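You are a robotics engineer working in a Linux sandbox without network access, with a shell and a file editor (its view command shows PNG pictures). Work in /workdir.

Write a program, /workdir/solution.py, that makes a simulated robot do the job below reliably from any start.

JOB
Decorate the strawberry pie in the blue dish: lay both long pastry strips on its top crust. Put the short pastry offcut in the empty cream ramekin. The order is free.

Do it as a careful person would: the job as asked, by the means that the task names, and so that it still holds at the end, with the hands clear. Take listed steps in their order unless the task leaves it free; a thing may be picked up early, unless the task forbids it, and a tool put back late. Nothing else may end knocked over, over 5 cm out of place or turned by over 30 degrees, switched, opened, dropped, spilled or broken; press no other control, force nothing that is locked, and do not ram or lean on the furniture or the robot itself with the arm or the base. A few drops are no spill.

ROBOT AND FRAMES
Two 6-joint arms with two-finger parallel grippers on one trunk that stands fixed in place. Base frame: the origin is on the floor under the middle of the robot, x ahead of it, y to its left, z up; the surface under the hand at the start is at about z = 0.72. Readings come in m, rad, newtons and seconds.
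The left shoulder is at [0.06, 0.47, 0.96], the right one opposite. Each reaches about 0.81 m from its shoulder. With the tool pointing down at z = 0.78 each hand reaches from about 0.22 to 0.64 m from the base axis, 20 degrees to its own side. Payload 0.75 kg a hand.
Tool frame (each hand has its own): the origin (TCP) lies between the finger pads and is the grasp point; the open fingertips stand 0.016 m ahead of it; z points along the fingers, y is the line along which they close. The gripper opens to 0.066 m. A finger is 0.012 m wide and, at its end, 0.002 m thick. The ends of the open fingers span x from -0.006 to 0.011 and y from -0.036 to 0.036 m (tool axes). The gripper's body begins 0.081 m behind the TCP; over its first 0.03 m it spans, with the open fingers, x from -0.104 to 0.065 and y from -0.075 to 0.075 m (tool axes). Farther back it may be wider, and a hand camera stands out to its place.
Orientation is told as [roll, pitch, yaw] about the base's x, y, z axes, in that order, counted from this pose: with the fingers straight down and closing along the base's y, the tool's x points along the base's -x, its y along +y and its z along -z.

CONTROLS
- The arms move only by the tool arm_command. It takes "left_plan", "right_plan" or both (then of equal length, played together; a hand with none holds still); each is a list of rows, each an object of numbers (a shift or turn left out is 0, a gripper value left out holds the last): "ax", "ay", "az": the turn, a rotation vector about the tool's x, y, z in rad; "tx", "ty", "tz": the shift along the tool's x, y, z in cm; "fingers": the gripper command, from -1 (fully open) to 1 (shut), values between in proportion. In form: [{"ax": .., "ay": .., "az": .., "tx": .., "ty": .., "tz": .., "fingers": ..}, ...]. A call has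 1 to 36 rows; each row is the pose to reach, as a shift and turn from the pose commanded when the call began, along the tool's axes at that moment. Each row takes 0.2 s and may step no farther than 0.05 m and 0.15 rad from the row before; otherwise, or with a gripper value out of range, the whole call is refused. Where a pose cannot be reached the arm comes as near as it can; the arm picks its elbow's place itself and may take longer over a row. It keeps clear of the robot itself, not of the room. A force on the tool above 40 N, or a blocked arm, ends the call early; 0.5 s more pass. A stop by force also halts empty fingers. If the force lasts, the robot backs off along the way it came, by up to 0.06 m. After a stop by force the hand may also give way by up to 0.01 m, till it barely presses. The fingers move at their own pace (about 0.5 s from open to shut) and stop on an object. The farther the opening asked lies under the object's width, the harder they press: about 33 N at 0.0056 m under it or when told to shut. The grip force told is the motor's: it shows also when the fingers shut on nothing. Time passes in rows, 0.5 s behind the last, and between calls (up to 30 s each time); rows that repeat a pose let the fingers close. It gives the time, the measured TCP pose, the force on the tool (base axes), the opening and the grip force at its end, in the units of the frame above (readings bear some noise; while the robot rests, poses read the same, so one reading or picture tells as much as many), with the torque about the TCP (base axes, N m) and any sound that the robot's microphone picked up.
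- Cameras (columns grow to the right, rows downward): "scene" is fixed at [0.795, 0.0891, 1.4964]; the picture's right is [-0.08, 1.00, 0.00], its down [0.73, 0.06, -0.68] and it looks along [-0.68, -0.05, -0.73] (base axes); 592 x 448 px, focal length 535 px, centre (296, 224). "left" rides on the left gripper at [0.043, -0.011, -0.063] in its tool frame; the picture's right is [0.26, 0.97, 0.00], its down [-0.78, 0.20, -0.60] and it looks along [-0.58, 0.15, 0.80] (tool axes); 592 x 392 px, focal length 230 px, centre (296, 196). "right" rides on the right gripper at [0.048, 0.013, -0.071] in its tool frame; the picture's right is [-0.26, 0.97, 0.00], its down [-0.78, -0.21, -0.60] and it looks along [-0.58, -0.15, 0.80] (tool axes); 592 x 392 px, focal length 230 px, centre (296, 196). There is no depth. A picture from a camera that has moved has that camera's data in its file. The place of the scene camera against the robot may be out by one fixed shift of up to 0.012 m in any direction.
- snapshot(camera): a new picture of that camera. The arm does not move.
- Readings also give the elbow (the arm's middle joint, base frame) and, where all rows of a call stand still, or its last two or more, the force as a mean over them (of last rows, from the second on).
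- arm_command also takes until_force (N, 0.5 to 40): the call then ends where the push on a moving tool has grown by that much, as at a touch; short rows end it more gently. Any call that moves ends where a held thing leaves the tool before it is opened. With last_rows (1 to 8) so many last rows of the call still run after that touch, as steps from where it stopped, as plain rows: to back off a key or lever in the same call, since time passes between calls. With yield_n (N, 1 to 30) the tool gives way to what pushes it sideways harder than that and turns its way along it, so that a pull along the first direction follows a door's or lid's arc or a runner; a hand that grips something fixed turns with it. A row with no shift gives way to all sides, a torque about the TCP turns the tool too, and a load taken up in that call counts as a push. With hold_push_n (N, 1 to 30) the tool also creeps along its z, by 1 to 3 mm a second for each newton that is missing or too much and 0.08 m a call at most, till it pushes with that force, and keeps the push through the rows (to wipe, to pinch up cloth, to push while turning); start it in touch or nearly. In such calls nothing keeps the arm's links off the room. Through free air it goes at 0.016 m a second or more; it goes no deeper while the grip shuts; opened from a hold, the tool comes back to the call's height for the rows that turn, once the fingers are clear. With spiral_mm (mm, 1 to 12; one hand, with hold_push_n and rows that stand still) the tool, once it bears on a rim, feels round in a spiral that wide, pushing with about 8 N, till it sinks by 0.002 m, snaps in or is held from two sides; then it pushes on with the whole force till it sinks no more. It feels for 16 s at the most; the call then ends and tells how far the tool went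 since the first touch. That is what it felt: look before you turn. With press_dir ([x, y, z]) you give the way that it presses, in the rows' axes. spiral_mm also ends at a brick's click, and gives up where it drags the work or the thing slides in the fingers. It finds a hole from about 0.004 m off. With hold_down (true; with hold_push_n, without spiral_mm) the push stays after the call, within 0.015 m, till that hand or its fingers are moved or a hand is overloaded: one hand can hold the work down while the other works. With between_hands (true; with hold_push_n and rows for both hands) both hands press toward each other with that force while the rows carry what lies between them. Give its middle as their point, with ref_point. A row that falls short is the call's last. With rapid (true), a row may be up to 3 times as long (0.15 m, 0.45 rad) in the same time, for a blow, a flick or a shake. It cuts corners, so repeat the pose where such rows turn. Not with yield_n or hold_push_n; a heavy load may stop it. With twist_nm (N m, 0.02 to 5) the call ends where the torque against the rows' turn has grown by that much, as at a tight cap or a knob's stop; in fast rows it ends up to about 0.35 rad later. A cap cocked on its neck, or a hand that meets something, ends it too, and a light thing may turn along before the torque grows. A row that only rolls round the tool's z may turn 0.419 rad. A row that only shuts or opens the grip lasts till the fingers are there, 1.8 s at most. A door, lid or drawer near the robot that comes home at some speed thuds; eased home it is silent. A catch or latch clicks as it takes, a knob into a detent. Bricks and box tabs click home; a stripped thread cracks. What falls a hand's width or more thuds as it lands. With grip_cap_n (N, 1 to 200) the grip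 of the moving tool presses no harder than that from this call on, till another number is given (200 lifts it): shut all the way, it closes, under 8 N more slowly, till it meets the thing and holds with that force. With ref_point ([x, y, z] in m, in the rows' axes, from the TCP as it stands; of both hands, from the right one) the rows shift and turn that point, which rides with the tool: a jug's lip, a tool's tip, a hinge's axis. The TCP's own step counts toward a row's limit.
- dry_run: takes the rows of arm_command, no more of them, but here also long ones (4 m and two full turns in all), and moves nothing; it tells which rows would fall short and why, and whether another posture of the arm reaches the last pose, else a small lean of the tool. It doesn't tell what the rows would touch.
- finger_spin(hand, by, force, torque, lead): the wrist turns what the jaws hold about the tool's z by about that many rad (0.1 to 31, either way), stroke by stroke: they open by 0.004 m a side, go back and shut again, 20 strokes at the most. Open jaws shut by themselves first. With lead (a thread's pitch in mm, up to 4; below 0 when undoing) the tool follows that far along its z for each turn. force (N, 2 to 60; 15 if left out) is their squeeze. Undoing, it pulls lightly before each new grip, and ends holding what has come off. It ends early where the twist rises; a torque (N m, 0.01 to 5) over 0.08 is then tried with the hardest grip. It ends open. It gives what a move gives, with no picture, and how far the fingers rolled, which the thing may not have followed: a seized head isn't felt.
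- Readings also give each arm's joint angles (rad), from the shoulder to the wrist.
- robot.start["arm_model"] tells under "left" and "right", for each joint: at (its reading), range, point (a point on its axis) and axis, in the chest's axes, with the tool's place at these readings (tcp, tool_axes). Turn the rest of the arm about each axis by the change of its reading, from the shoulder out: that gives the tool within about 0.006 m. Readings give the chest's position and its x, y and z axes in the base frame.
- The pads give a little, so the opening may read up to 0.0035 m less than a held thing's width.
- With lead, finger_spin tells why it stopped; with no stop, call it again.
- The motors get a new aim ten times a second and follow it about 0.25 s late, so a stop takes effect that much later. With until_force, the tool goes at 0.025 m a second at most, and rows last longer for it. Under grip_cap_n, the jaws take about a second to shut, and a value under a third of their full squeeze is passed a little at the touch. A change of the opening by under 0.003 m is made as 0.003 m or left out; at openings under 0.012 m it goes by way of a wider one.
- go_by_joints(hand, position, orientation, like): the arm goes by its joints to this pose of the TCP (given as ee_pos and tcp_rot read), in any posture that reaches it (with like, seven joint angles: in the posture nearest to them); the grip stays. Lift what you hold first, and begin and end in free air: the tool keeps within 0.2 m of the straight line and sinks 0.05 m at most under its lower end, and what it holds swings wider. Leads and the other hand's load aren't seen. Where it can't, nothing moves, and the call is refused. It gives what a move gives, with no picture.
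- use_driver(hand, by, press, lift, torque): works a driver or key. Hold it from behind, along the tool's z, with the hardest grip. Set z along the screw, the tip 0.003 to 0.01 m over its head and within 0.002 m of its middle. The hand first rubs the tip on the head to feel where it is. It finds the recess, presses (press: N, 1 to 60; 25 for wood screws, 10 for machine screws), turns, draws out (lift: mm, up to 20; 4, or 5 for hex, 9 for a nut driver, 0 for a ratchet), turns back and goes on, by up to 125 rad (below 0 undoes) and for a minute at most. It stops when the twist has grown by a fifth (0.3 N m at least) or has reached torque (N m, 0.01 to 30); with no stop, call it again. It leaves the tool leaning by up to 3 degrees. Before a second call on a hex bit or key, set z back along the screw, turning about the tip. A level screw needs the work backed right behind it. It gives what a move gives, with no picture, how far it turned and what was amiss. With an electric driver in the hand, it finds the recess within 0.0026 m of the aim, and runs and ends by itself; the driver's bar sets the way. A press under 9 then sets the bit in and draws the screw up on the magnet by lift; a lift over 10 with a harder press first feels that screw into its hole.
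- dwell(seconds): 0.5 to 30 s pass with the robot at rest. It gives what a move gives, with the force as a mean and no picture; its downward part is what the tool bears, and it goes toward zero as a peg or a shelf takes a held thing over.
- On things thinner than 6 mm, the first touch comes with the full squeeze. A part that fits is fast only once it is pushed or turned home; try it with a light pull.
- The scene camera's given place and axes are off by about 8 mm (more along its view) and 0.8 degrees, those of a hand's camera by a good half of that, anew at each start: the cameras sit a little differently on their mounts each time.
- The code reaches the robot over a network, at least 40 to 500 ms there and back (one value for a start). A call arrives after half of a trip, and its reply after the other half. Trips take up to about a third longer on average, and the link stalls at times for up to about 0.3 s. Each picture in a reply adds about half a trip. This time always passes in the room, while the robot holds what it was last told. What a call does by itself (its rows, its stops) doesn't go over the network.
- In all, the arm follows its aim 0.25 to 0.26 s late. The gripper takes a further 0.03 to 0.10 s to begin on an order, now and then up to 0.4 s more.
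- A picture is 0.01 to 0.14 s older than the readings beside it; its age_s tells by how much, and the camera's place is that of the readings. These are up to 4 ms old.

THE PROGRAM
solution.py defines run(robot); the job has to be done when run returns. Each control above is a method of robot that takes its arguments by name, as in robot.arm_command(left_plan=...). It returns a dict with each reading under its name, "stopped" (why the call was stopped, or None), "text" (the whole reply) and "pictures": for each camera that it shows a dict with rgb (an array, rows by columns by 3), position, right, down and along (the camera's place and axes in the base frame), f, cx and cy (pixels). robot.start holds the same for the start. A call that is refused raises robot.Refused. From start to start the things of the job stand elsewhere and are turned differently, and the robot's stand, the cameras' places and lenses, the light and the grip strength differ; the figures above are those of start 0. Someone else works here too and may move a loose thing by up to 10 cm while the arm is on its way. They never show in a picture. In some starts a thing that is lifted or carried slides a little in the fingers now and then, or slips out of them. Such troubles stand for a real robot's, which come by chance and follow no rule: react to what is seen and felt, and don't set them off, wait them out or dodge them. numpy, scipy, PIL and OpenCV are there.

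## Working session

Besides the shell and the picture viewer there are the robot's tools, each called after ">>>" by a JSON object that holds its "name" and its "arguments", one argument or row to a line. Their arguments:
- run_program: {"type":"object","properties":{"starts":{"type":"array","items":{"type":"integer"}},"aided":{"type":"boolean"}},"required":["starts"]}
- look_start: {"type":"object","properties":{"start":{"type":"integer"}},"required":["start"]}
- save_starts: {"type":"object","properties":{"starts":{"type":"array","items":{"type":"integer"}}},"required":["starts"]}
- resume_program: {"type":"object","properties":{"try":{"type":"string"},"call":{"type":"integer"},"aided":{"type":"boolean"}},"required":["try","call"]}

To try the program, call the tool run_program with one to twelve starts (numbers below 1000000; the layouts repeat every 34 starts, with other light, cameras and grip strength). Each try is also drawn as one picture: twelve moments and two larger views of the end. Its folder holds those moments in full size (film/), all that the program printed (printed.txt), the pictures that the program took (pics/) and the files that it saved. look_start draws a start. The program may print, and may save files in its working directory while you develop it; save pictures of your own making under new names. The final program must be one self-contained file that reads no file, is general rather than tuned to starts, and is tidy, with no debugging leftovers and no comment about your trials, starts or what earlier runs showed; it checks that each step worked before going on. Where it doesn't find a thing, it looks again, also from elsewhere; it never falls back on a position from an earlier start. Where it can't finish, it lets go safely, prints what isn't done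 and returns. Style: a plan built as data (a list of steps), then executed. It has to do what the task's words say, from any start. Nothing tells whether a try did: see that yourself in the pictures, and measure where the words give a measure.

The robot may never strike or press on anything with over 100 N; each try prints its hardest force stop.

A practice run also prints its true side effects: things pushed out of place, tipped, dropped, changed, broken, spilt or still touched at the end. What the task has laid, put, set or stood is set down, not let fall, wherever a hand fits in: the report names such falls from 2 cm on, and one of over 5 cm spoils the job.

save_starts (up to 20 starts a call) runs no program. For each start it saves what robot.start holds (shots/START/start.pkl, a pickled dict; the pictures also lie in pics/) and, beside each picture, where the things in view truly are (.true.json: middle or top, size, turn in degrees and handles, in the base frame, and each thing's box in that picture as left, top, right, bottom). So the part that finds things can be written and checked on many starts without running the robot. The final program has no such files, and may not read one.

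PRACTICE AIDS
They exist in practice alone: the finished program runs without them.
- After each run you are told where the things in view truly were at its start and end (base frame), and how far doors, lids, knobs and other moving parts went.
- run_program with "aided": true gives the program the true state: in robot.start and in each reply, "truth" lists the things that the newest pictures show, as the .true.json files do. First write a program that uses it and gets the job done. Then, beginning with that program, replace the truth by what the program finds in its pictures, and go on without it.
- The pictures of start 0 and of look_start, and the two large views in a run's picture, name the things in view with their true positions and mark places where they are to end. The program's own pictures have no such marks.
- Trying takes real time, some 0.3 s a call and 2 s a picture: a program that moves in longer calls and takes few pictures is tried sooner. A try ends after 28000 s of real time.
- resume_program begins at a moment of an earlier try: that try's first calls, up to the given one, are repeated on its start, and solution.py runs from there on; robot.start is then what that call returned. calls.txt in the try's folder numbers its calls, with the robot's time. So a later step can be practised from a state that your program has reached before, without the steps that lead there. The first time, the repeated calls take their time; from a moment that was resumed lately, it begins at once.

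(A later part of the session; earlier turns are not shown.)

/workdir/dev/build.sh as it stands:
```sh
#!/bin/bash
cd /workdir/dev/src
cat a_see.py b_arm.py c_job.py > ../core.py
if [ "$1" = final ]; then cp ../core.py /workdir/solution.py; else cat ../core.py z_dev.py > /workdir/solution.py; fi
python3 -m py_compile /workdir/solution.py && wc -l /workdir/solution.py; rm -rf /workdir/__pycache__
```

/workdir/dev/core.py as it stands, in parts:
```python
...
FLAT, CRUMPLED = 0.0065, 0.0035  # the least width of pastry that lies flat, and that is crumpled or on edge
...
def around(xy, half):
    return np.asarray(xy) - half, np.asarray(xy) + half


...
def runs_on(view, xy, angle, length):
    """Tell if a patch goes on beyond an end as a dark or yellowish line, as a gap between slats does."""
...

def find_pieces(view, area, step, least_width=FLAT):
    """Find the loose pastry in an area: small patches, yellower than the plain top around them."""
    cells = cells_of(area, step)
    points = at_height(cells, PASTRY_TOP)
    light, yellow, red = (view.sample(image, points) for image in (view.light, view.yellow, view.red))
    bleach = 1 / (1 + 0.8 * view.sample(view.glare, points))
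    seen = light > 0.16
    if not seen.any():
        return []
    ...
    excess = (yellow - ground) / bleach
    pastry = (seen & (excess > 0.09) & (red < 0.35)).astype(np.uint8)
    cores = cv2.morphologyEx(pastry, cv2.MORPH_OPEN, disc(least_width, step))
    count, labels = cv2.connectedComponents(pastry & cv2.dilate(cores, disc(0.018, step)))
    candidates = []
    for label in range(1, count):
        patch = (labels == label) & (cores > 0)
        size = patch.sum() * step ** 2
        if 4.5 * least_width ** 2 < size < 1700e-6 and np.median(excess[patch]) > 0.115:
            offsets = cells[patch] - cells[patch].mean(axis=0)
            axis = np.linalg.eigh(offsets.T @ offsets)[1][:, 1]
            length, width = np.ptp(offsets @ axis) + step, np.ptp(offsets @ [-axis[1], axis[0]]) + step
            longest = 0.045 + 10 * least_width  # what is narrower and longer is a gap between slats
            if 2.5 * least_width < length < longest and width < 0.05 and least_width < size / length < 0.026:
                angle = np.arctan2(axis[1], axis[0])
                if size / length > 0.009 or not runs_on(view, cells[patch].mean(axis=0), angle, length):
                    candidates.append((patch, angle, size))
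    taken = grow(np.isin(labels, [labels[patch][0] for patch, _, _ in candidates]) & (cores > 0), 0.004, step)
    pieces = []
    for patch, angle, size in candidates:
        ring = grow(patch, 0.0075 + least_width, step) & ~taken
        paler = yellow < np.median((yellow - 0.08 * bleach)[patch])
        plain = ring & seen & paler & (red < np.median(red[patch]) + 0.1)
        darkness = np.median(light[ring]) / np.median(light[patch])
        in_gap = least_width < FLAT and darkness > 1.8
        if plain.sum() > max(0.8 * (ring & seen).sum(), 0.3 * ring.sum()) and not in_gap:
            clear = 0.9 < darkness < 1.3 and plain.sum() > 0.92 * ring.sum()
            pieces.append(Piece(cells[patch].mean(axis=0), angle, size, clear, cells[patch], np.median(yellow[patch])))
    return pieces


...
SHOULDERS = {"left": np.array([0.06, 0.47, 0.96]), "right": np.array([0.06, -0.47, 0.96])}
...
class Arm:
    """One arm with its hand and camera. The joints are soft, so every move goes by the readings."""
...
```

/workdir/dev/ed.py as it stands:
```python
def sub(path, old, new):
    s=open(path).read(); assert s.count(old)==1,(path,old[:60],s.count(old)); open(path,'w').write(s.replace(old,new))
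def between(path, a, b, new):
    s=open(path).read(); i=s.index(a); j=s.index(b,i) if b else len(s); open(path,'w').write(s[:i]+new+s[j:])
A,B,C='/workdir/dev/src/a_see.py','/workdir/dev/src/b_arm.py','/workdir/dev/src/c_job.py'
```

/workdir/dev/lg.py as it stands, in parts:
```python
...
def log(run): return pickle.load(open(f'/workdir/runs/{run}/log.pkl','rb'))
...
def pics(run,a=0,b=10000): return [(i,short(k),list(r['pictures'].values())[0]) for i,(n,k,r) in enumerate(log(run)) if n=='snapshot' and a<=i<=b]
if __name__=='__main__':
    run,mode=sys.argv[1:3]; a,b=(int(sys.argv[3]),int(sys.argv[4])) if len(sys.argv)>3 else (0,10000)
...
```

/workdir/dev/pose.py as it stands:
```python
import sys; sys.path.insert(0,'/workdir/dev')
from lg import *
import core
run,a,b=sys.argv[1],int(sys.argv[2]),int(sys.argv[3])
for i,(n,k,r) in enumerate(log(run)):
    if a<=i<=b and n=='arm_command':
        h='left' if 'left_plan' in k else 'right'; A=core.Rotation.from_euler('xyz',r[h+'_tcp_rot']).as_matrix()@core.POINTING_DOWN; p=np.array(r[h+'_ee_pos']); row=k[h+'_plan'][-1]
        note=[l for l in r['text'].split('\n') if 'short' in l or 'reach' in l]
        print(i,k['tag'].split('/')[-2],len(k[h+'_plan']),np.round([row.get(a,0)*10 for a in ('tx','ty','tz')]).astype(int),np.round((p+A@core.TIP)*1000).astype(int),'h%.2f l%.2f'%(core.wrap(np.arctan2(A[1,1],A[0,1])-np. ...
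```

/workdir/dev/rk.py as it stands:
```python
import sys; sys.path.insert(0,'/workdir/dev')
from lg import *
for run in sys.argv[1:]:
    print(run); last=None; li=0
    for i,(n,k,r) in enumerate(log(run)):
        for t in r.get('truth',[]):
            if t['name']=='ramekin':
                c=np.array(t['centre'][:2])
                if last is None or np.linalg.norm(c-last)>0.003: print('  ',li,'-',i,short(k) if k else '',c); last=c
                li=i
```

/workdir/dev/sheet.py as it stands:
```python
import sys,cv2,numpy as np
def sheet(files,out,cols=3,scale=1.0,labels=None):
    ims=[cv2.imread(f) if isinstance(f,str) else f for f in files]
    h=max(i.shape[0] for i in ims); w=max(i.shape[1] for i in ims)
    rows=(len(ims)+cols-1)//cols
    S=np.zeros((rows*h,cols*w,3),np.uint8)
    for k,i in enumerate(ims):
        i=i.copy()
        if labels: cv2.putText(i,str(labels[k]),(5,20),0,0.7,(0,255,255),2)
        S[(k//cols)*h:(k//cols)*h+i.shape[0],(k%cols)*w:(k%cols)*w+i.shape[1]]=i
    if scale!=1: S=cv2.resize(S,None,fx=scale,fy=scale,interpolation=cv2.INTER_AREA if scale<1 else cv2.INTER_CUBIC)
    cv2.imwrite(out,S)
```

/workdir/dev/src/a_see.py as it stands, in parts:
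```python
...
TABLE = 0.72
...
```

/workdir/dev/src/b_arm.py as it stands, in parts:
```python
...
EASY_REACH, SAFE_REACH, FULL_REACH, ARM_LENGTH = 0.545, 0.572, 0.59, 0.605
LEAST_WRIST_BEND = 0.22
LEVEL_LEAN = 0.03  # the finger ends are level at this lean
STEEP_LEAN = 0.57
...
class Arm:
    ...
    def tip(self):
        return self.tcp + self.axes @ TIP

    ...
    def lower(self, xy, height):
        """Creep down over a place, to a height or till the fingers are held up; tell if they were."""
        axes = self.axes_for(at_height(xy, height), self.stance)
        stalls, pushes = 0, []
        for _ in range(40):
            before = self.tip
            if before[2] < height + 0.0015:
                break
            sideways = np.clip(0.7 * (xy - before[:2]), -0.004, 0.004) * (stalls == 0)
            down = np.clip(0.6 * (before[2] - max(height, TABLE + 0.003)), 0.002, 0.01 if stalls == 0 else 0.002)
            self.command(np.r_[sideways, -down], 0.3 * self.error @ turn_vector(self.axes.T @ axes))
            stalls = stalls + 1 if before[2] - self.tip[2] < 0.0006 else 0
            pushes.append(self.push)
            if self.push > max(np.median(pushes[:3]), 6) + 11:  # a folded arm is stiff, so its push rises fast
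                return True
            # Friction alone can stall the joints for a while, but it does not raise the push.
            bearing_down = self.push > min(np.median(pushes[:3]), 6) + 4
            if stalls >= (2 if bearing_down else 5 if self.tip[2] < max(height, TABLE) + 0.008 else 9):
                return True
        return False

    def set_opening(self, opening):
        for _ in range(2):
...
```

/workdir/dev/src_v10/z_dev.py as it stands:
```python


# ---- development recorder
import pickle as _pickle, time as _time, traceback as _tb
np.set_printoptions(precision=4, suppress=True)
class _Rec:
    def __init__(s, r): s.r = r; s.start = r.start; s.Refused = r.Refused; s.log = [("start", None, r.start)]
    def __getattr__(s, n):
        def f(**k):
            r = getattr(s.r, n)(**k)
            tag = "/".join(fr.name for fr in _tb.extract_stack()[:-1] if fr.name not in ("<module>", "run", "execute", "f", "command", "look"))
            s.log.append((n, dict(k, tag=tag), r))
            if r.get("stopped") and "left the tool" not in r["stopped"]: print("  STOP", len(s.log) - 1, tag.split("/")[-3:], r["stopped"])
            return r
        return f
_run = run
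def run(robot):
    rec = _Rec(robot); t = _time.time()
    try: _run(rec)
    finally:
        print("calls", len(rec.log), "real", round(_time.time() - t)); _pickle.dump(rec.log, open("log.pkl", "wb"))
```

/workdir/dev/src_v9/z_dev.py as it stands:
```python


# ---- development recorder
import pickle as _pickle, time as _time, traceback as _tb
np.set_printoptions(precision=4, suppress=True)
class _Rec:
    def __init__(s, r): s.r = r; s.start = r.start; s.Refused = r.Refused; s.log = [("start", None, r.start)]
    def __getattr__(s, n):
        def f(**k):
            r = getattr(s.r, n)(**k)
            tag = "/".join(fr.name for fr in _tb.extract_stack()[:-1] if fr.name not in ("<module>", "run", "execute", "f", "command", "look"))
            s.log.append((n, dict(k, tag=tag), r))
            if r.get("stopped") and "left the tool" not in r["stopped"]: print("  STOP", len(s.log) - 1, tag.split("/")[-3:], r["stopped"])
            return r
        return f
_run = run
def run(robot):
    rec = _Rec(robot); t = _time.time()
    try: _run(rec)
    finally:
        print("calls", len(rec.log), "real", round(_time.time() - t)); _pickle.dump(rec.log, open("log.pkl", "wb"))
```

```bash
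cd /workdir && python3 dev/rk.py 090_start251; python3 dev/lg.py 090_start242 truth 118 200 | grep offcut | cut -c1-140; python3 dev/lg.py 090_start242 pics 120 200
```

```text
090_start251
   0 - 0  [ 0.647 -0.142]
   187 - 188 carry/look_at_scene [ 0.633 -0.096]
   188 - 189 lay_in_goal/line_up [ 0.625 -0.071]
   189 - 190 move/play [ 0.621 -0.06 ]
   204 - 205 set_opening/play [ 0.618 -0.063]
   206 - 207 sway/play [ 0.615 -0.067]
   208 - 209 move/play [ 0.612 -0.069]
   240 - 241 wipe/play [ 0.601 -0.076]
119 carry/look_at_scene offcut [0.522, 0.1, 0.723] top 0.725 sides [34.  4.]
120 _run_code/lay_on_table offcut [0.522, 0.1, 0.723] top 0.725 sides [34.  4.]
121 <lambda>/_state offcut [0.522, 0.1, 0.723] top 0.726 sides [34.  4.]
137 pastry_at_fingers/pastry_at_fingers offcut [0.522, 0.1, 0.723] top 0.726 sides [34.  4.]
139 pastry_at_fingers/pastry_at_fingers offcut [0.522, 0.1, 0.723] top 0.726 sides [34.  4.]
147 straddle/hover_over_piece offcut [0.522, 0.1, 0.723] top 0.726 sides [34.  4.]
152 survey/look_at_scene offcut [0.522, 0.1, 0.723] top 0.726 sides [34.  4.]
156 straddle/hover_over_piece offcut [0.522, 0.1, 0.723] top 0.726 sides [34.  4.]
162 survey/look_at_scene offcut [0.522, 0.1, 0.723] top 0.726 sides [34.  4.]
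166 straddle/hover_over_piece offcut [0.522, 0.1, 0.723] top 0.726 sides [34.  4.]
172 survey/look_at_scene offcut [0.522, 0.1, 0.723] top 0.726 sides [34.  4.]
176 straddle/hover_over_piece offcut [0.522, 0.1, 0.723] top 0.726 sides [34.  4.]
182 survey/look_at_scene offcut [0.522, 0.1, 0.723] top 0.726 sides [34.  4.]
186 straddle/hover_over_piece offcut [0.522, 0.1, 0.723] top 0.726 sides [34.  4.]
192 survey/look_at_scene offcut [0.522, 0.1, 0.723] top 0.726 sides [34.  4.]
196 straddle/hover_over_piece offcut [0.522, 0.1, 0.723] top 0.726 sides [34.  4.]
```

View /workdir/dev/view/a.png

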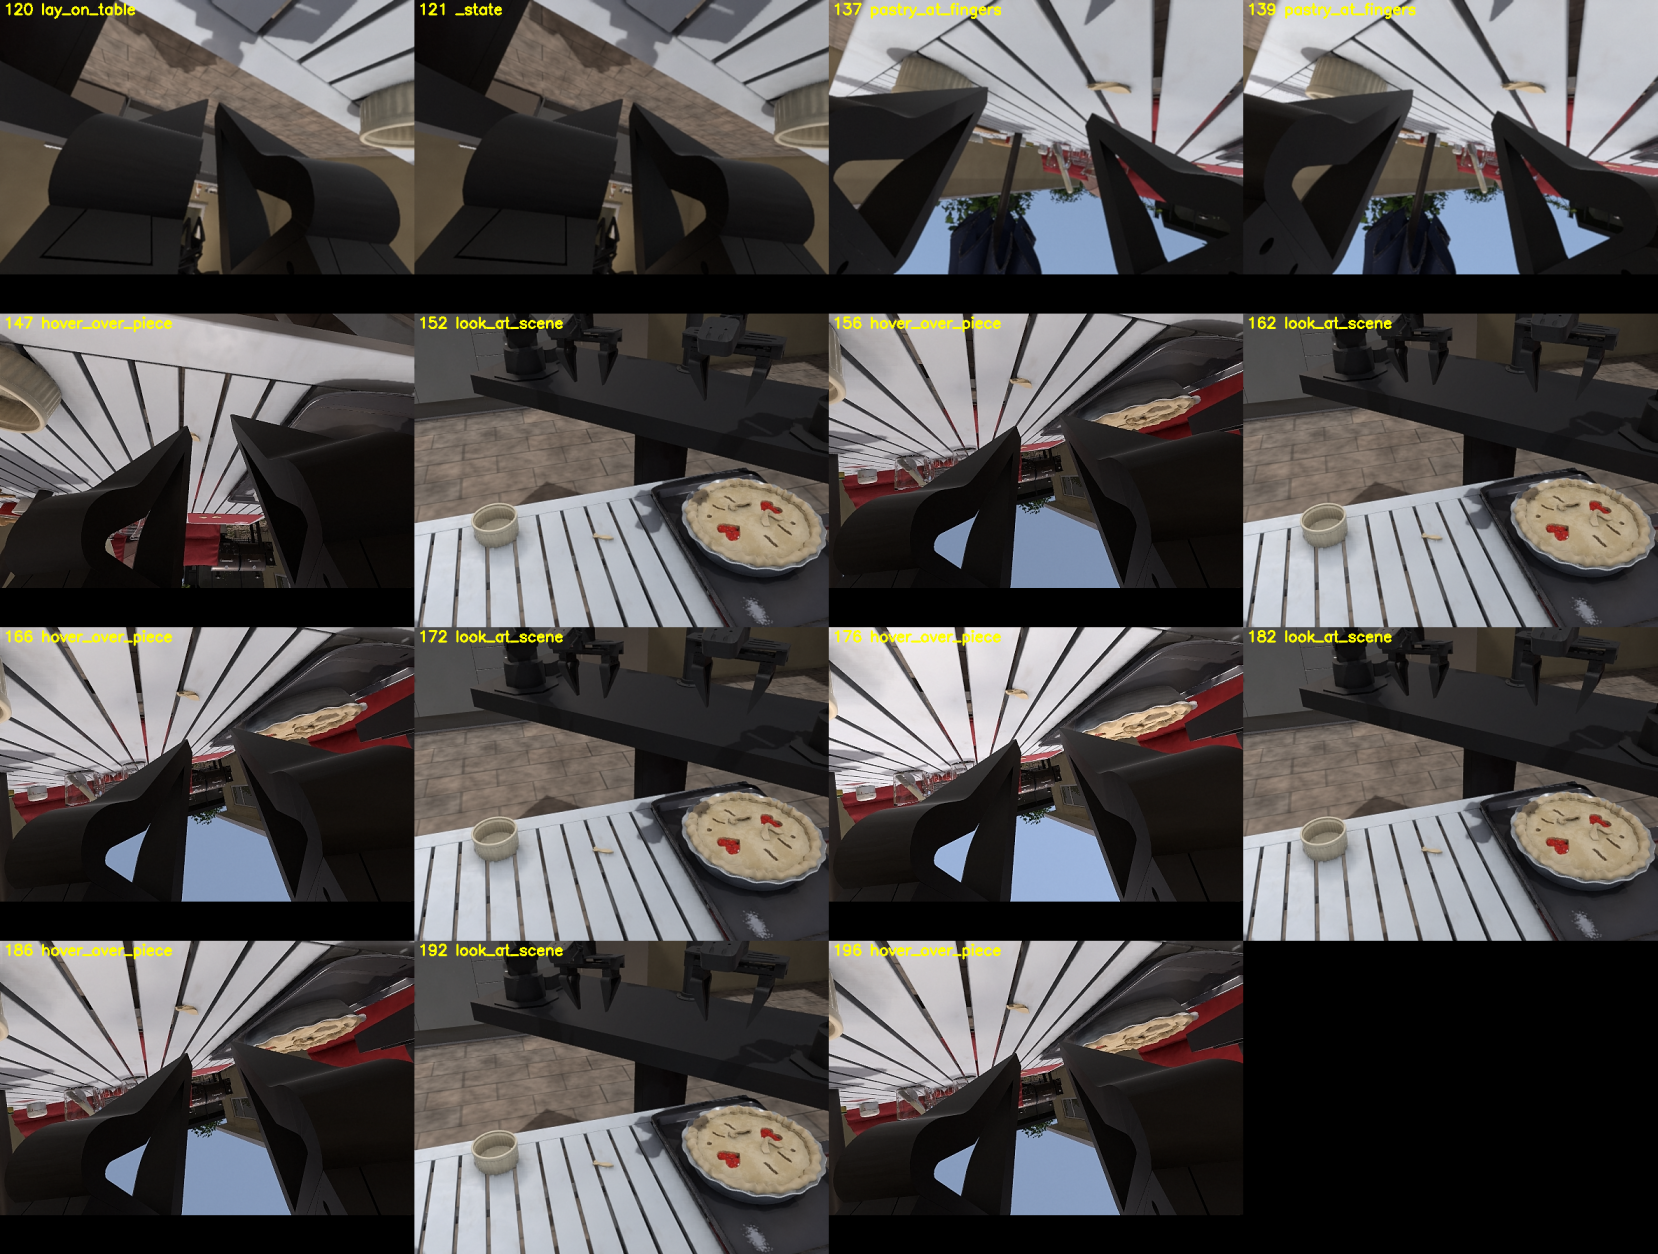

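```bash
cd /workdir && python3 dev/pose.py 090_start153 5 24; echo; python3 - <<'E'
import sys; sys.path.insert(0,'/workdir/dev')
from lg import *
L=log('090_start246'); print([ (i,k['tag'].split('/')[-1]) for i,(n,k,r) in enumerate(L) if n=='snapshot' and i>150])
E
python3 dev/pose.py 090_start246 176 200; python3 dev/lg.py 090_start246 truth 160 227 | grep -E "offcut|strip \[0.[345]" | cut -c1-120
```

```text
5 move 2 [12  4 34] [616 225 836] h-0.87 l0.39 R545 [ 3 -2  6]  
7 move 3 [15 12 76] [631 222 755] h-0.86 l0.42 R551 [-19   6   6]  
9 move 3 [-28   3  33] [663 197 736] h-0.86 l0.43 R586 [-27  11   5]  
10 move 1 [ 1 -6  0] [657 194 729] h-0.86 l0.42 R585 [13 -4  1]  
11 move 1 [-3  1 -6] [655 194 725] h-0.86 l0.42 R583 [19 -6 -4]  
12 move 1 [ -7   2 -10] [654 194 725] h-0.87 l0.42 R583 [18 -8 -9]  
14 lower 1 [-1  2  3] [659 193 733] h-0.87 l0.43 R585 [-13   4  -2]  
15 lower 1 [1 0 2] [659 193 734] h-0.87 l0.43 R585 [-12   4  -1]  
16 lower 1 [1 0 2] [660 193 735] h-0.87 l0.43 R585 [10 -3 -2]  
17 lower 1 [1 0 2] [660 193 735] h-0.87 l0.43 R585 [-8  3  1]  
18 lower 1 [1 0 2] [661 192 736] h-0.87 l0.44 R586 [-10   4   1]  
19 lower 1 [1 0 2] [661 192 736] h-0.87 l0.44 R586 [-10   3   3]  
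20 lift_clear 3 [-19   3 -22] [664 192 740] h-0.86 l0.45 R586 [18 -6 -8]  
21 move 4 [-13  -3 -34] [663 193 777] h-0.85 l0.50 R572 [ 30 -10  -6]  
22 move 4 [-12   2 -94] [639 217 867] h-0.87 l0.44 R564 [19 -7 -4]  
23 move 9 [ 131 -141 -167] [407 276 972] h0.01 l0.04 R453 [14 -6  0]  
24 move 12 [-14 355 -56] [ 282  -48 1029] h0.01 l0.01 R556 [-11 -21 -11]  

[(151, 'pastry_at_fingers'), (153, 'pastry_at_fingers'), (159, 'look_at_scene'), (162, 'hover_over_piece'), (164, 'hover_over_piece'), (167, 'straddle'), (176, 'look_at_scene'), (183, 'look_at_scene'), (184, 'line_up'), (185, '_state'), (200, 'pastry_at_fingers'), (205, 'look_at_scene'), (208, 'survey'), (211, 'survey'), (214, 'survey'), (218, 'survey'), (223, 'survey'), (226, 'survey')]
177 squeeze 1 [0 0 0] [ 334 -299  721] h0.91 l0.07 R312 [5 5 3]  
178 squeeze 1 [0 0 0] [ 334 -299  721] h0.91 l0.07 R312 [5 5 3]  
179 squeeze 1 [0 0 0] [ 333 -300  721] h0.91 l0.07 R312 [-1  2  2]  
180 squeeze 1 [0 0 0] [ 333 -300  721] h0.91 l0.07 R312 [-1  2  2]  
181 squeeze 1 [0 0 0] [ 333 -300  721] h0.91 l0.07 R312 [0 2 2]  
182 swing 13 [-329 -101  -79] [ 612 -108  813] h0.70 l0.49 R563 [-17 -12   2]  
186 move 1 [-14  -3  -4] [ 624 -100  824] h0.69 l0.52 R573 [-11  -6   2]  
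187 set_down 5 [27 -1  9] [ 607 -114  781] h0.69 l0.49 R554 [22 14 -5]  
188 set_down 2 [ -3  -2 -10] [ 607 -117  790] h0.69 l0.50 R552 [19 14 -8]  
189 lower 1 [2 0 3] [ 605 -117  790] h0.69 l0.48 R553 [-7 -4 -5]  
190 lower 1 [1 0 2] [ 606 -117  794] h0.69 l0.48 R554 [-11  -6  -3]  
191 lower 1 [1 0 2] [ 608 -116  798] h0.70 l0.48 R556 [-16  -9  -1]  
192 lower 1 [1 0 2] [ 609 -115  803] h0.70 l0.48 R559 [-21 -12   2]  
193 move 3 [ -4   0 -68] [ 587 -133  843] h0.70 l0.43 R546 [19 12 -4]  
194 move 1 [-10  -1 -20] [ 586 -134  863] h0.70 l0.44 R546 [ 6  5 -7]  
195 move 10 [ 261   36 -124] [ 344 -294  873] h0.90 l0.10 R342 [10  5 -5]  
196 move 3 [14  5 82] [ 338 -296  800] h0.91 l0.09 R318 [2 0 5]  
197 move 1 [ 1  1 10] [ 333 -297  787] h0.91 l0.06 R317 [-4 -2  5]  
198 move 1 [-3 -2 12] [ 335 -297  774] h0.90 l0.06 R318 [-7 -4  4]  
199 move 12 [-9 10  3] [ 334 -271  776] h1.74 l0.85 R305 [-9  0  6]  
162 straddle/hover_over_piece offcut [0.247, -0.166, 0.732] top 0.739 sides [ 0. 33.]
162 straddle/hover_over_piece strip [0.337, -0.298, 0.722] top 0.724 sides [12. 71.]
162 straddle/hover_over_piece strip [0.529, -0.033, 0.777] top 0.783 sides [24. 35.]
164 straddle/hover_over_piece strip [0.337, -0.298, 0.722] top 0.724 sides [12. 71.]
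164 straddle/hover_over_piece strip [0.529, -0.033, 0.777] top 0.783 sides [24. 35.]
167 g/straddle strip [0.337, -0.298, 0.722] top 0.724 sides [12. 71.]
167 g/straddle strip [0.529, -0.033, 0.777] top 0.783 sides [24. 35.]
176 pinch/look_at_scene strip [0.337, -0.298, 0.722] top 0.724 sides [12. 71.]
176 pinch/look_at_scene strip [0.529, -0.033, 0.777] top 0.783 sides [24. 35.]
183 carry/look_at_scene strip [0.529, -0.033, 0.777] top 0.783 sides [24. 35.]
184 lay_in_goal/line_up strip [0.529, -0.033, 0.777] top 0.783 sides [24. 35.]
185 <lambda>/_state strip [0.529, -0.033, 0.777] top 0.783 sides [24. 35.]
200 pastry_at_fingers/pastry_at_fingers strip [0.529, -0.033, 0.777] top 0.783 sides [24. 35.]
205 survey/look_at_scene strip [0.529, -0.033, 0.777] top 0.783 sides [24. 35.]
208 _run_code/survey strip [0.529, -0.033, 0.777] top 0.783 sides [24. 35.]
211 _run_code/survey offcut [0.247, -0.166, 0.732] top 0.739 sides [ 0. 33.]
211 _run_code/survey strip [0.529, -0.033, 0.777] top 0.783 sides [24. 35.]
214 _run_code/survey offcut [0.247, -0.166, 0.732] top 0.739 sides [ 0. 33.]
214 _run_code/survey strip [0.529, -0.033, 0.777] top 0.783 sides [24. 35.]
218 _run_code/survey strip [0.529, -0.033, 0.777] top 0.783 sides [24. 35.]
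223 _run_code/survey strip [0.529, -0.033, 0.777] top 0.783 sides [24. 35.]
226 _run_code/survey strip [0.529, -0.033, 0.777] top 0.783 sides [24. 35.]
```

```bash
cd /workdir && cat > dev/lowers3.py <<'E'
import sys,glob
sys.path.insert(0,'/workdir/dev')
from lg import *
import core
rows=[]
for d in sorted(glob.glob('/workdir/runs/0[7-9]*_start*')):
    try: L=log(d.split('/')[-1])
    except Exception as e: continue
    cur=[]; prev=None
    for i,(n,k,r) in enumerate(L+[('x',{'tag':''},None)]):
        if n=='arm_command':
            h='left' if 'left_plan' in k else 'right'
            A=core.Rotation.from_euler('xyz',r[h+'_tcp_rot']).as_matrix()@core.POINTING_DOWN; z=(np.array(r[h+'_ee_pos'])+A@core.TIP)[2]
        if n=='arm_command' and k['tag'].split('/')[-2:][0]=='lower':
            cur.append((i,z,r[h+'_wrist_force'][2],k['tag'].split('/')[-3],prev-z))
        elif cur:
            rows.append((d.split('/')[-1],cur)); cur=[]
        if n=='arm_command': prev=z
pickle.dump(rows,open('/workdir/dev/lowers.pkl','wb'))
mv=[c[2] for d,cur in rows for c in cur if c[4]>0.0015]; print(len(rows),'moving push',np.percentile(mv,[0,1,5,25,50,75,95,99,100]))
b=[np.median([c[2] for c in cur][:3]) for d,cur in rows]; print('base',np.percentile(b,[0,1,5,10,25,50,75,95,100]))
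for d,cur in rows:
    if np.median([c[2] for c in cur][:3])<2.5: print(d,cur[0][0],cur[0][3][:8],' '.join('%.0f/%.0f'%((c[1]-.72)*1000,c[2]) for c in cur))
E
python3 dev/lowers3.py | cut -c1-200
```

```text
514 moving push [-3.6  -0.14  2.7   4.5   5.3   6.    7.3   8.34 13.3 ]
base [-3.5   -1.274  3.4    4.     4.6    5.3    5.875  7.035 13.8  ]
070_start153 233 withdraw 69/1 64/-0 65/-0 60/-1 60/-1 60/-3 67/1 58/-1 71/2 65/1 65/0 65/1 58/-1 58/-1 55/-2 61/1 62/0 56/-1 62/2 58/-0 51/-2 48/-2 47/-2 52/-0 46/-2 46/-1 48/-2 43/-3 43/-3 45/-2 47/
071_start106 104 straddle 17/6 14/2 10/2 9/6 8/3 7/4 5/3 4/3 4/6 4/4 4/2 4/4
071_start153 14 straddle 13/-1 14/-2 15/-2 14/-1 13/0 8/2 6/1 5/3 5/5 5/7
074_start217 306 lower_in 69/-2 70/-1 72/-2 73/-1 78/2
074_start217 325 lower_in 69/-1 70/-1 72/-1 74/1 77/2 78/2 76/3 63/2 58/4 52/5 40/5 27/6 23/7 23/8 21/7 21/6 21/10
074_start217 363 lower_in 55/-4 55/0 55/2 55/1 55/2 55/2 53/3 48/5 38/4 26/5 20/7 19/7 18/9 16/9 16/11 15/10
074_start220 348 lower_in 52/-3 51/2 48/5 38/6 27/3 17/5 14/4
074_start220 414 lower_in 57/-1 57/-1 56/0 56/-0 56/2 56/3 54/2 48/4 39/5 29/4 18/5 13/6
074_start220 610 lower_in 57/-1 57/-2 60/1 60/2 59/2 58/2 53/6 43/5 33/5 23/5 13/5
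074_start220 675 lower_in 58/-2 58/-1 58/-0 58/1 60/2 58/2 52/4 41/5 31/4 20/5 16/5 11/5
074_start222 203 straddle 8/6 5/2 0/0 0/6 0/3 0/4 0/7
077_start234 186 straddle 12/4 4/2 1/2 1/4 1/5 -1/8 -1/10 -1/12
086_start246 50 lower_in 73/-3 77/-1 83/-0 83/2 82/2 75/4 67/2 63/3
086_start246 132 lower_in 69/-4 71/-3 71/-4 72/-2 72/-2 72/-1 72/-0 74/2
090_start153 14 straddle 13/-2 14/-1 15/-2 15/1 16/1 16/3
090_start246 105 lower_in 71/-4 80/-0 82/2 80/2 74/5 68/5 63/4
090_start246 189 lower_in 70/-5 74/-3 78/-1 83/2
090_start250 67 straddle 8/6 2/0 0/0 -0/4 -0/7
```

```bash
cd /workdir && python3 - <<'E'
import sys; sys.path.insert(0,'dev')
from ed import *
between(B,"            stalls = stalls + 1 if before[2]","        return False\n\n    def set_opening","""            stalls = stalls + 1 if before[2] - self.tip[2] < 0.0006 and self.push > 0 else 0
            pushes.append(self.push)
            # Friction alone can stall the joints for a while, but it does not raise the push beyond its own.
            excess = self.push - np.clip(np.median(pushes[:3]), *FRICTION_RANGE)
            near_bottom = self.tip[2] < max(height, TABLE) + 0.008
            if excess > 12 or stalls >= (2 if excess > 4 else 5 if near_bottom else 9):
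                return True
""")
sub(B,"""LEAST_WRIST_BEND = 0.22
""","""FRICTION_RANGE = (3, 6)  # newtons of push that a sinking hand reads in free air
LEAST_WRIST_BEND = 0.22
""")
E
python3 dev/lg.py 090_start149 truth 100 260 | grep offcut | cut -c1-140; python3 dev/lg.py 090_start149 pics 104 235
```

```text
101 let_go/look_at_scene offcut [0.671, 0.077, 0.722] top 0.724 sides [ 0. 33.]
104 straddle/hover_over_piece offcut [0.671, 0.077, 0.722] top 0.724 sides [ 0. 33.]
109 survey/look_at_scene offcut [0.671, 0.077, 0.722] top 0.724 sides [ 0. 33.]
113 straddle/hover_over_piece offcut [0.671, 0.077, 0.722] top 0.724 sides [ 0. 33.]
115 straddle/hover_over_piece offcut [0.671, 0.077, 0.722] top 0.724 sides [ 0. 33.]
117 g/straddle offcut [0.671, 0.077, 0.722] top 0.724 sides [ 0. 33.]
131 pinch/look_at_scene offcut [0.671, 0.077, 0.722] top 0.724 sides [ 0. 33.]
138 carry/look_at_scene offcut [0.51, 0.081, 0.724] top 0.731 sides [10. 32.]
139 _run_code/lay_on_table offcut [0.51, 0.081, 0.724] top 0.731 sides [10. 32.]
140 <lambda>/_state offcut [0.51, 0.081, 0.724] top 0.732 sides [10. 32.]
155 pastry_at_fingers/pastry_at_fingers offcut [0.51, 0.081, 0.724] top 0.732 sides [12. 32.]
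157 pastry_at_fingers/pastry_at_fingers offcut [0.51, 0.081, 0.724] top 0.732 sides [12. 32.]
166 straddle/hover_over_piece offcut [0.51, 0.081, 0.724] top 0.732 sides [12. 32.]
171 survey/look_at_scene offcut [0.51, 0.081, 0.724] top 0.732 sides [12. 32.]
175 straddle/hover_over_piece offcut [0.51, 0.081, 0.724] top 0.732 sides [12. 32.]
178 straddle/hover_over_piece offcut [0.51, 0.081, 0.724] top 0.732 sides [12. 32.]
185 straddle/hover_over_piece offcut [0.51, 0.081, 0.724] top 0.732 sides [12. 32.]
187 straddle/hover_over_piece offcut [0.51, 0.081, 0.724] top 0.732 sides [12. 32.]
194 straddle/hover_over_piece offcut [0.51, 0.081, 0.724] top 0.732 sides [12. 32.]
200 survey/look_at_scene offcut [0.51, 0.081, 0.724] top 0.732 sides [12. 32.]
204 straddle/hover_over_piece offcut [0.51, 0.081, 0.724] top 0.732 sides [12. 32.]
207 straddle/hover_over_piece offcut [0.51, 0.081, 0.724] top 0.732 sides [12. 32.]
214 straddle/hover_over_piece offcut [0.51, 0.081, 0.724] top 0.732 sides [12. 32.]
220 survey/look_at_scene offcut [0.51, 0.081, 0.724] top 0.732 sides [12. 32.]
224 straddle/hover_over_piece offcut [0.51, 0.081, 0.724] top 0.732 sides [12. 32.]
227 straddle/hover_over_piece offcut [0.51, 0.081, 0.724] top 0.732 sides [12. 32.]
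234 straddle/hover_over_piece offcut [0.51, 0.081, 0.724] top 0.732 sides [12. 32.]
236 straddle/hover_over_piece offcut [0.51, 0.081, 0.724] top 0.732 sides [12. 32.]
243 straddle/hover_over_piece offcut [0.51, 0.081, 0.724] top 0.732 sides [12. 32.]
245 straddle/hover_over_piece offcut [0.51, 0.081, 0.724] top 0.732 sides [12. 32.]
252 straddle/hover_over_piece offcut [0.51, 0.081, 0.724] top 0.732 sides [12. 32.]
258 survey/look_at_scene offcut [0.51, 0.081, 0.724] top 0.732 sides [12. 32.]
```

View /workdir/dev/view/a.png

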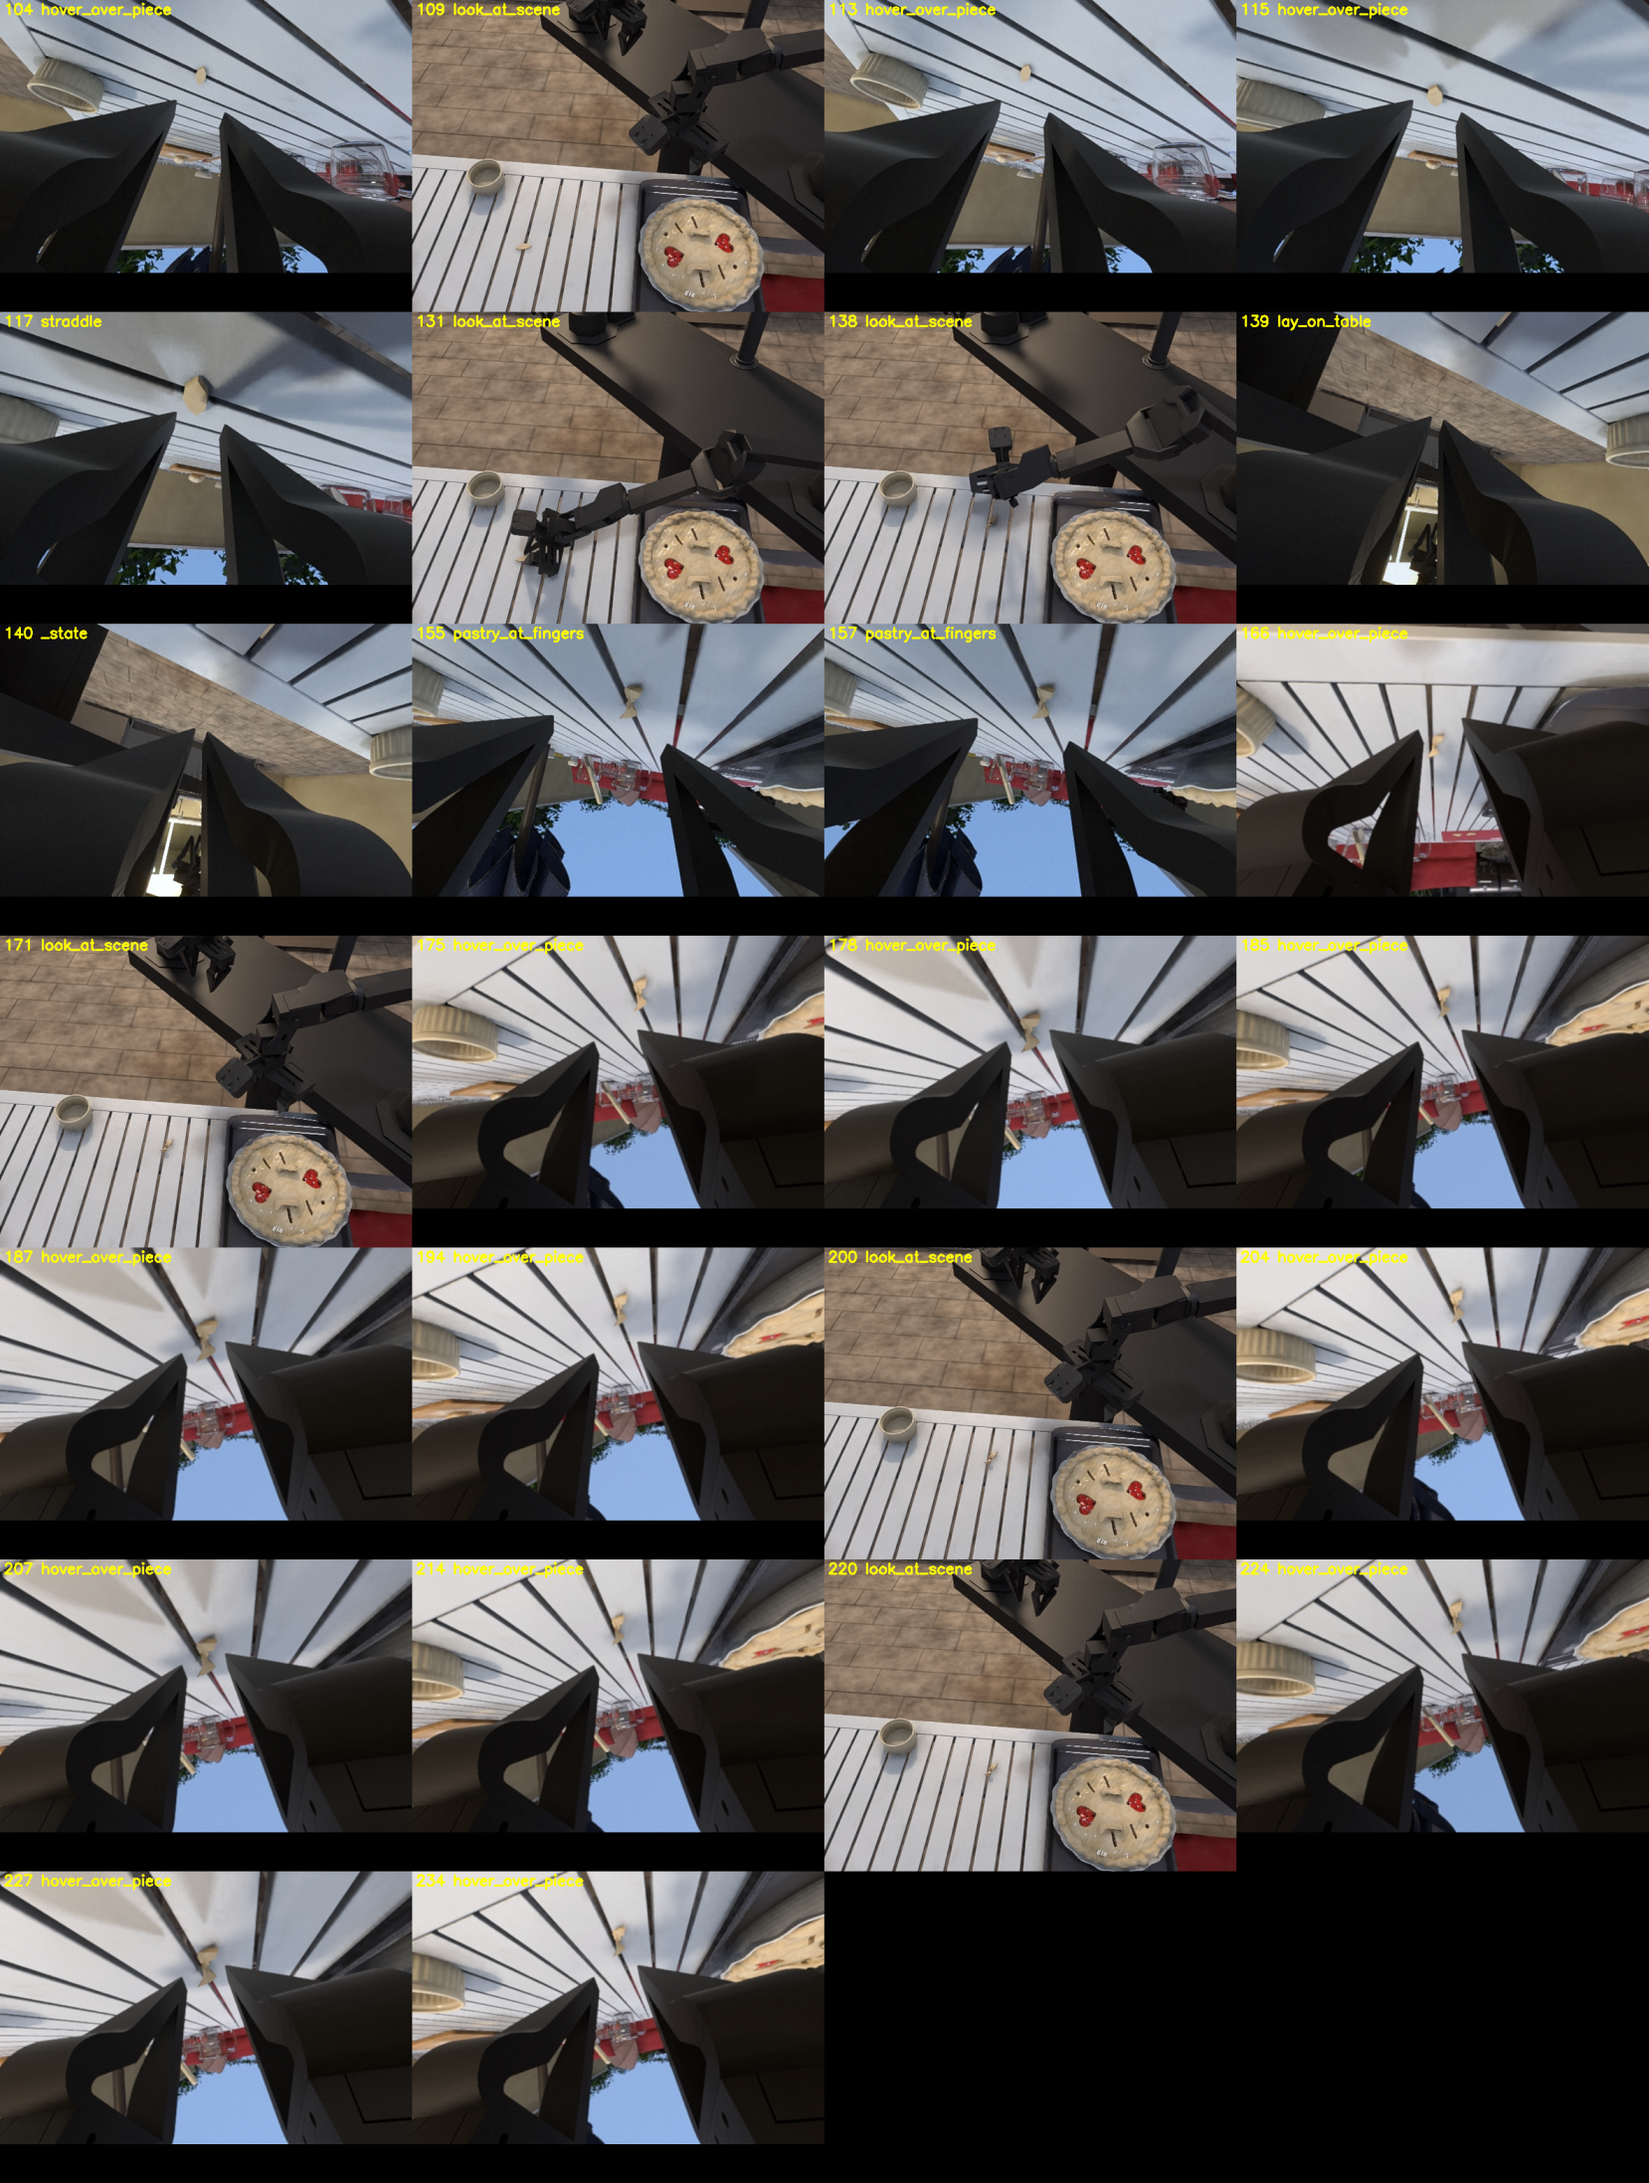

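```bash
cd /workdir && dev/build.sh final >/dev/null; cat > dev/why.py <<'E'
import sys,inspect; sys.path.insert(0,'/workdir/dev')
from lg import *
import core
from core import *
src=inspect.getsource(core.find_pieces)
src=src.replace("        if 4.5 * least_width","        if size>30e-6: print('    patch',cells[patch].mean(0).round(3),'size %.0f exc %.2f'%(size*1e6,np.median(excess[patch])))\n        if 4.5 * least_width")
src=src.replace("            longest =","            print('      len %.0f wid %.0f mean %.1f runs_on %s'%(length*1e3,width*1e3,size/length*1e3,runs_on(view, cells[patch].mean(axis=0), np.arctan2(axis[1], axis[0]), length)))\n            longest =")
src=src.replace("        in_gap =","        print('      ring plain %.2f of seen %.2f dark %.2f'%(plain.sum()/ring.sum(),plain.sum()/(ring&seen).sum(),darkness))\n        in_gap =")
ns=dict(vars(core)); exec(src,ns); fp=ns['find_pieces']
def views(run):
    class R: pass
    L=log(run); r=R(); r.start=L[0][2]; arms={h:Arm(r,h) for h in SHOULDERS}
    for i,(n,k,rep) in enumerate(L[1:],1):
        if n!='snapshot':
            for a in arms.values(): a.reading=rep
        elif k['camera']!='scene' and ('hover' in k['tag']):
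            yield i,k,rep,arms[k['camera']],(lambda a=arms[k['camera']],p=rep['pictures'][k['camera']]: a.look(p))
if __name__=='__main__':
    want=[int(a) for a in sys.argv[2:]]
    for i,k,rep,a,look in views(sys.argv[1]):
        if i>max(want): break
        v=look()
        if i in want:
            t=[t for t in rep['truth'] if 'offcut' in t['name']][0]; print(i,t['centre'],'tip',a.tip.round(3))
            for w in (FLAT,CRUMPLED): print('  ',w,[(p.xy.round(3),round(p.area*1e6),bool(p.clear)) for p in fp(v,around(t['centre'][:2],0.09),0.0007,w)])
E
python3 dev/why.py 090_start149 104 113 166 175 178 185 187 194
```

```text
104 [0.671, 0.077, 0.722] tip [0.577 0.129 0.831]
    patch [0.674 0.081] size 437 exc 0.21
      len 38 wid 17 mean 11.4 runs_on False
      ring plain 1.00 of seen 1.00 dark 1.10
   0.0065 [(array([0.674, 0.081]), 437, True)]
    patch [0.674 0.081] size 443 exc 0.21
      len 39 wid 17 mean 11.3 runs_on False
      ring plain 1.00 of seen 1.00 dark 1.09
   0.0035 [(array([0.674, 0.081]), 443, True)]
113 [0.671, 0.077, 0.722] tip [0.578 0.129 0.834]
    patch [0.674 0.082] size 438 exc 0.20
      len 38 wid 17 mean 11.7 runs_on False
      ring plain 1.00 of seen 1.00 dark 1.10
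   0.0065 [(array([0.674, 0.082]), 438, True)]
    patch [0.674 0.082] size 444 exc 0.20
      len 39 wid 17 mean 11.5 runs_on False
      ring plain 1.00 of seen 1.00 dark 1.09
   0.0035 [(array([0.674, 0.082]), 444, True)]
166 [0.51, 0.081, 0.724] tip [0.42  0.001 0.832]
    patch [0.525 0.106] size 984 exc 0.21
      len 66 wid 22 mean 15.0 runs_on True
      ring plain 0.99 of seen 1.00 dark 1.05
   0.0065 [(array([0.525, 0.106]), 984, True)]
    patch [0.433 0.084] size 87 exc 0.13
      len 39 wid 4 mean 2.2 runs_on False
    patch [0.466 0.04 ] size 219 exc 0.13
      len 54 wid 6 mean 4.1 runs_on True
    patch [0.525 0.106] size 987 exc 0.21
      len 65 wid 22 mean 15.1 runs_on True
      ring plain 1.00 of seen 1.00 dark 1.05
   0.0035 [(array([0.525, 0.106]), 987, True)]
175 [0.51, 0.081, 0.724] tip [0.445 0.012 0.831]
    patch [0.518 0.086] size 808 exc 0.23
      len 62 wid 20 mean 13.1 runs_on False
      ring plain 1.00 of seen 1.00 dark 1.13
   0.0065 [(array([0.518, 0.086]), 808, True)]
    patch [0.467 0.029] size 58 exc 0.13
      len 21 wid 4 mean 2.7 runs_on True
    patch [0.485 0.119] size 37 exc 0.14
    patch [0.518 0.086] size 821 exc 0.23
      len 63 wid 20 mean 13.0 runs_on False
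      ring plain 1.00 of seen 1.00 dark 1.11
   0.0035 [(array([0.518, 0.086]), 821, True)]
178 [0.51, 0.081, 0.724] tip [0.484 0.056 0.76 ]
    patch [0.537 0.096] size 1072 exc 0.21
      len 80 wid 21 mean 13.4 runs_on False
      ring plain 0.98 of seen 0.98 dark 1.32
   0.0065 [(array([0.537, 0.096]), 1072, False)]
    patch [0.537 0.096] size 1081 exc 0.21
      len 80 wid 22 mean 13.5 runs_on False
   0.0035 []
185 [0.51, 0.081, 0.724] tip [0.436 0.014 0.83 ]
    patch [0.525 0.086] size 854 exc 0.20
      len 65 wid 21 mean 13.2 runs_on False
      ring plain 1.00 of seen 1.00 dark 1.25
   0.0065 [(array([0.525, 0.086]), 854, True)]
    patch [0.438 0.068] size 35 exc 0.14
    patch [0.463 0.02 ] size 63 exc 0.14
      len 20 wid 4 mean 3.2 runs_on True
    patch [0.525 0.086] size 862 exc 0.20
      len 65 wid 21 mean 13.3 runs_on False
      ring plain 1.00 of seen 1.00 dark 1.23
   0.0035 [(array([0.525, 0.086]), 862, True)]
187 [0.51, 0.081, 0.724] tip [0.49  0.058 0.76 ]
    patch [0.537 0.095] size 1070 exc 0.21
      len 80 wid 22 mean 13.3 runs_on False
      ring plain 0.98 of seen 0.98 dark 1.30
   0.0065 [(array([0.537, 0.095]), 1070, False)]
    patch [0.537 0.095] size 1081 exc 0.21
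      len 81 wid 22 mean 13.3 runs_on False
   0.0035 []
194 [0.51, 0.081, 0.724] tip [0.444 0.015 0.831]
    patch [0.526 0.087] size 872 exc 0.22
      len 65 wid 21 mean 13.4 runs_on True
      ring plain 1.00 of seen 1.00 dark 1.25
   0.0065 [(array([0.526, 0.087]), 872, True)]
    patch [0.47  0.026] size 60 exc 0.14
      len 17 wid 4 mean 3.5 runs_on True
    patch [0.527 0.087] size 880 exc 0.22
      len 66 wid 21 mean 13.4 runs_on True
      ring plain 1.00 of seen 1.00 dark 1.23
   0.0035 [(array([0.527, 0.087]), 880, True)]
```

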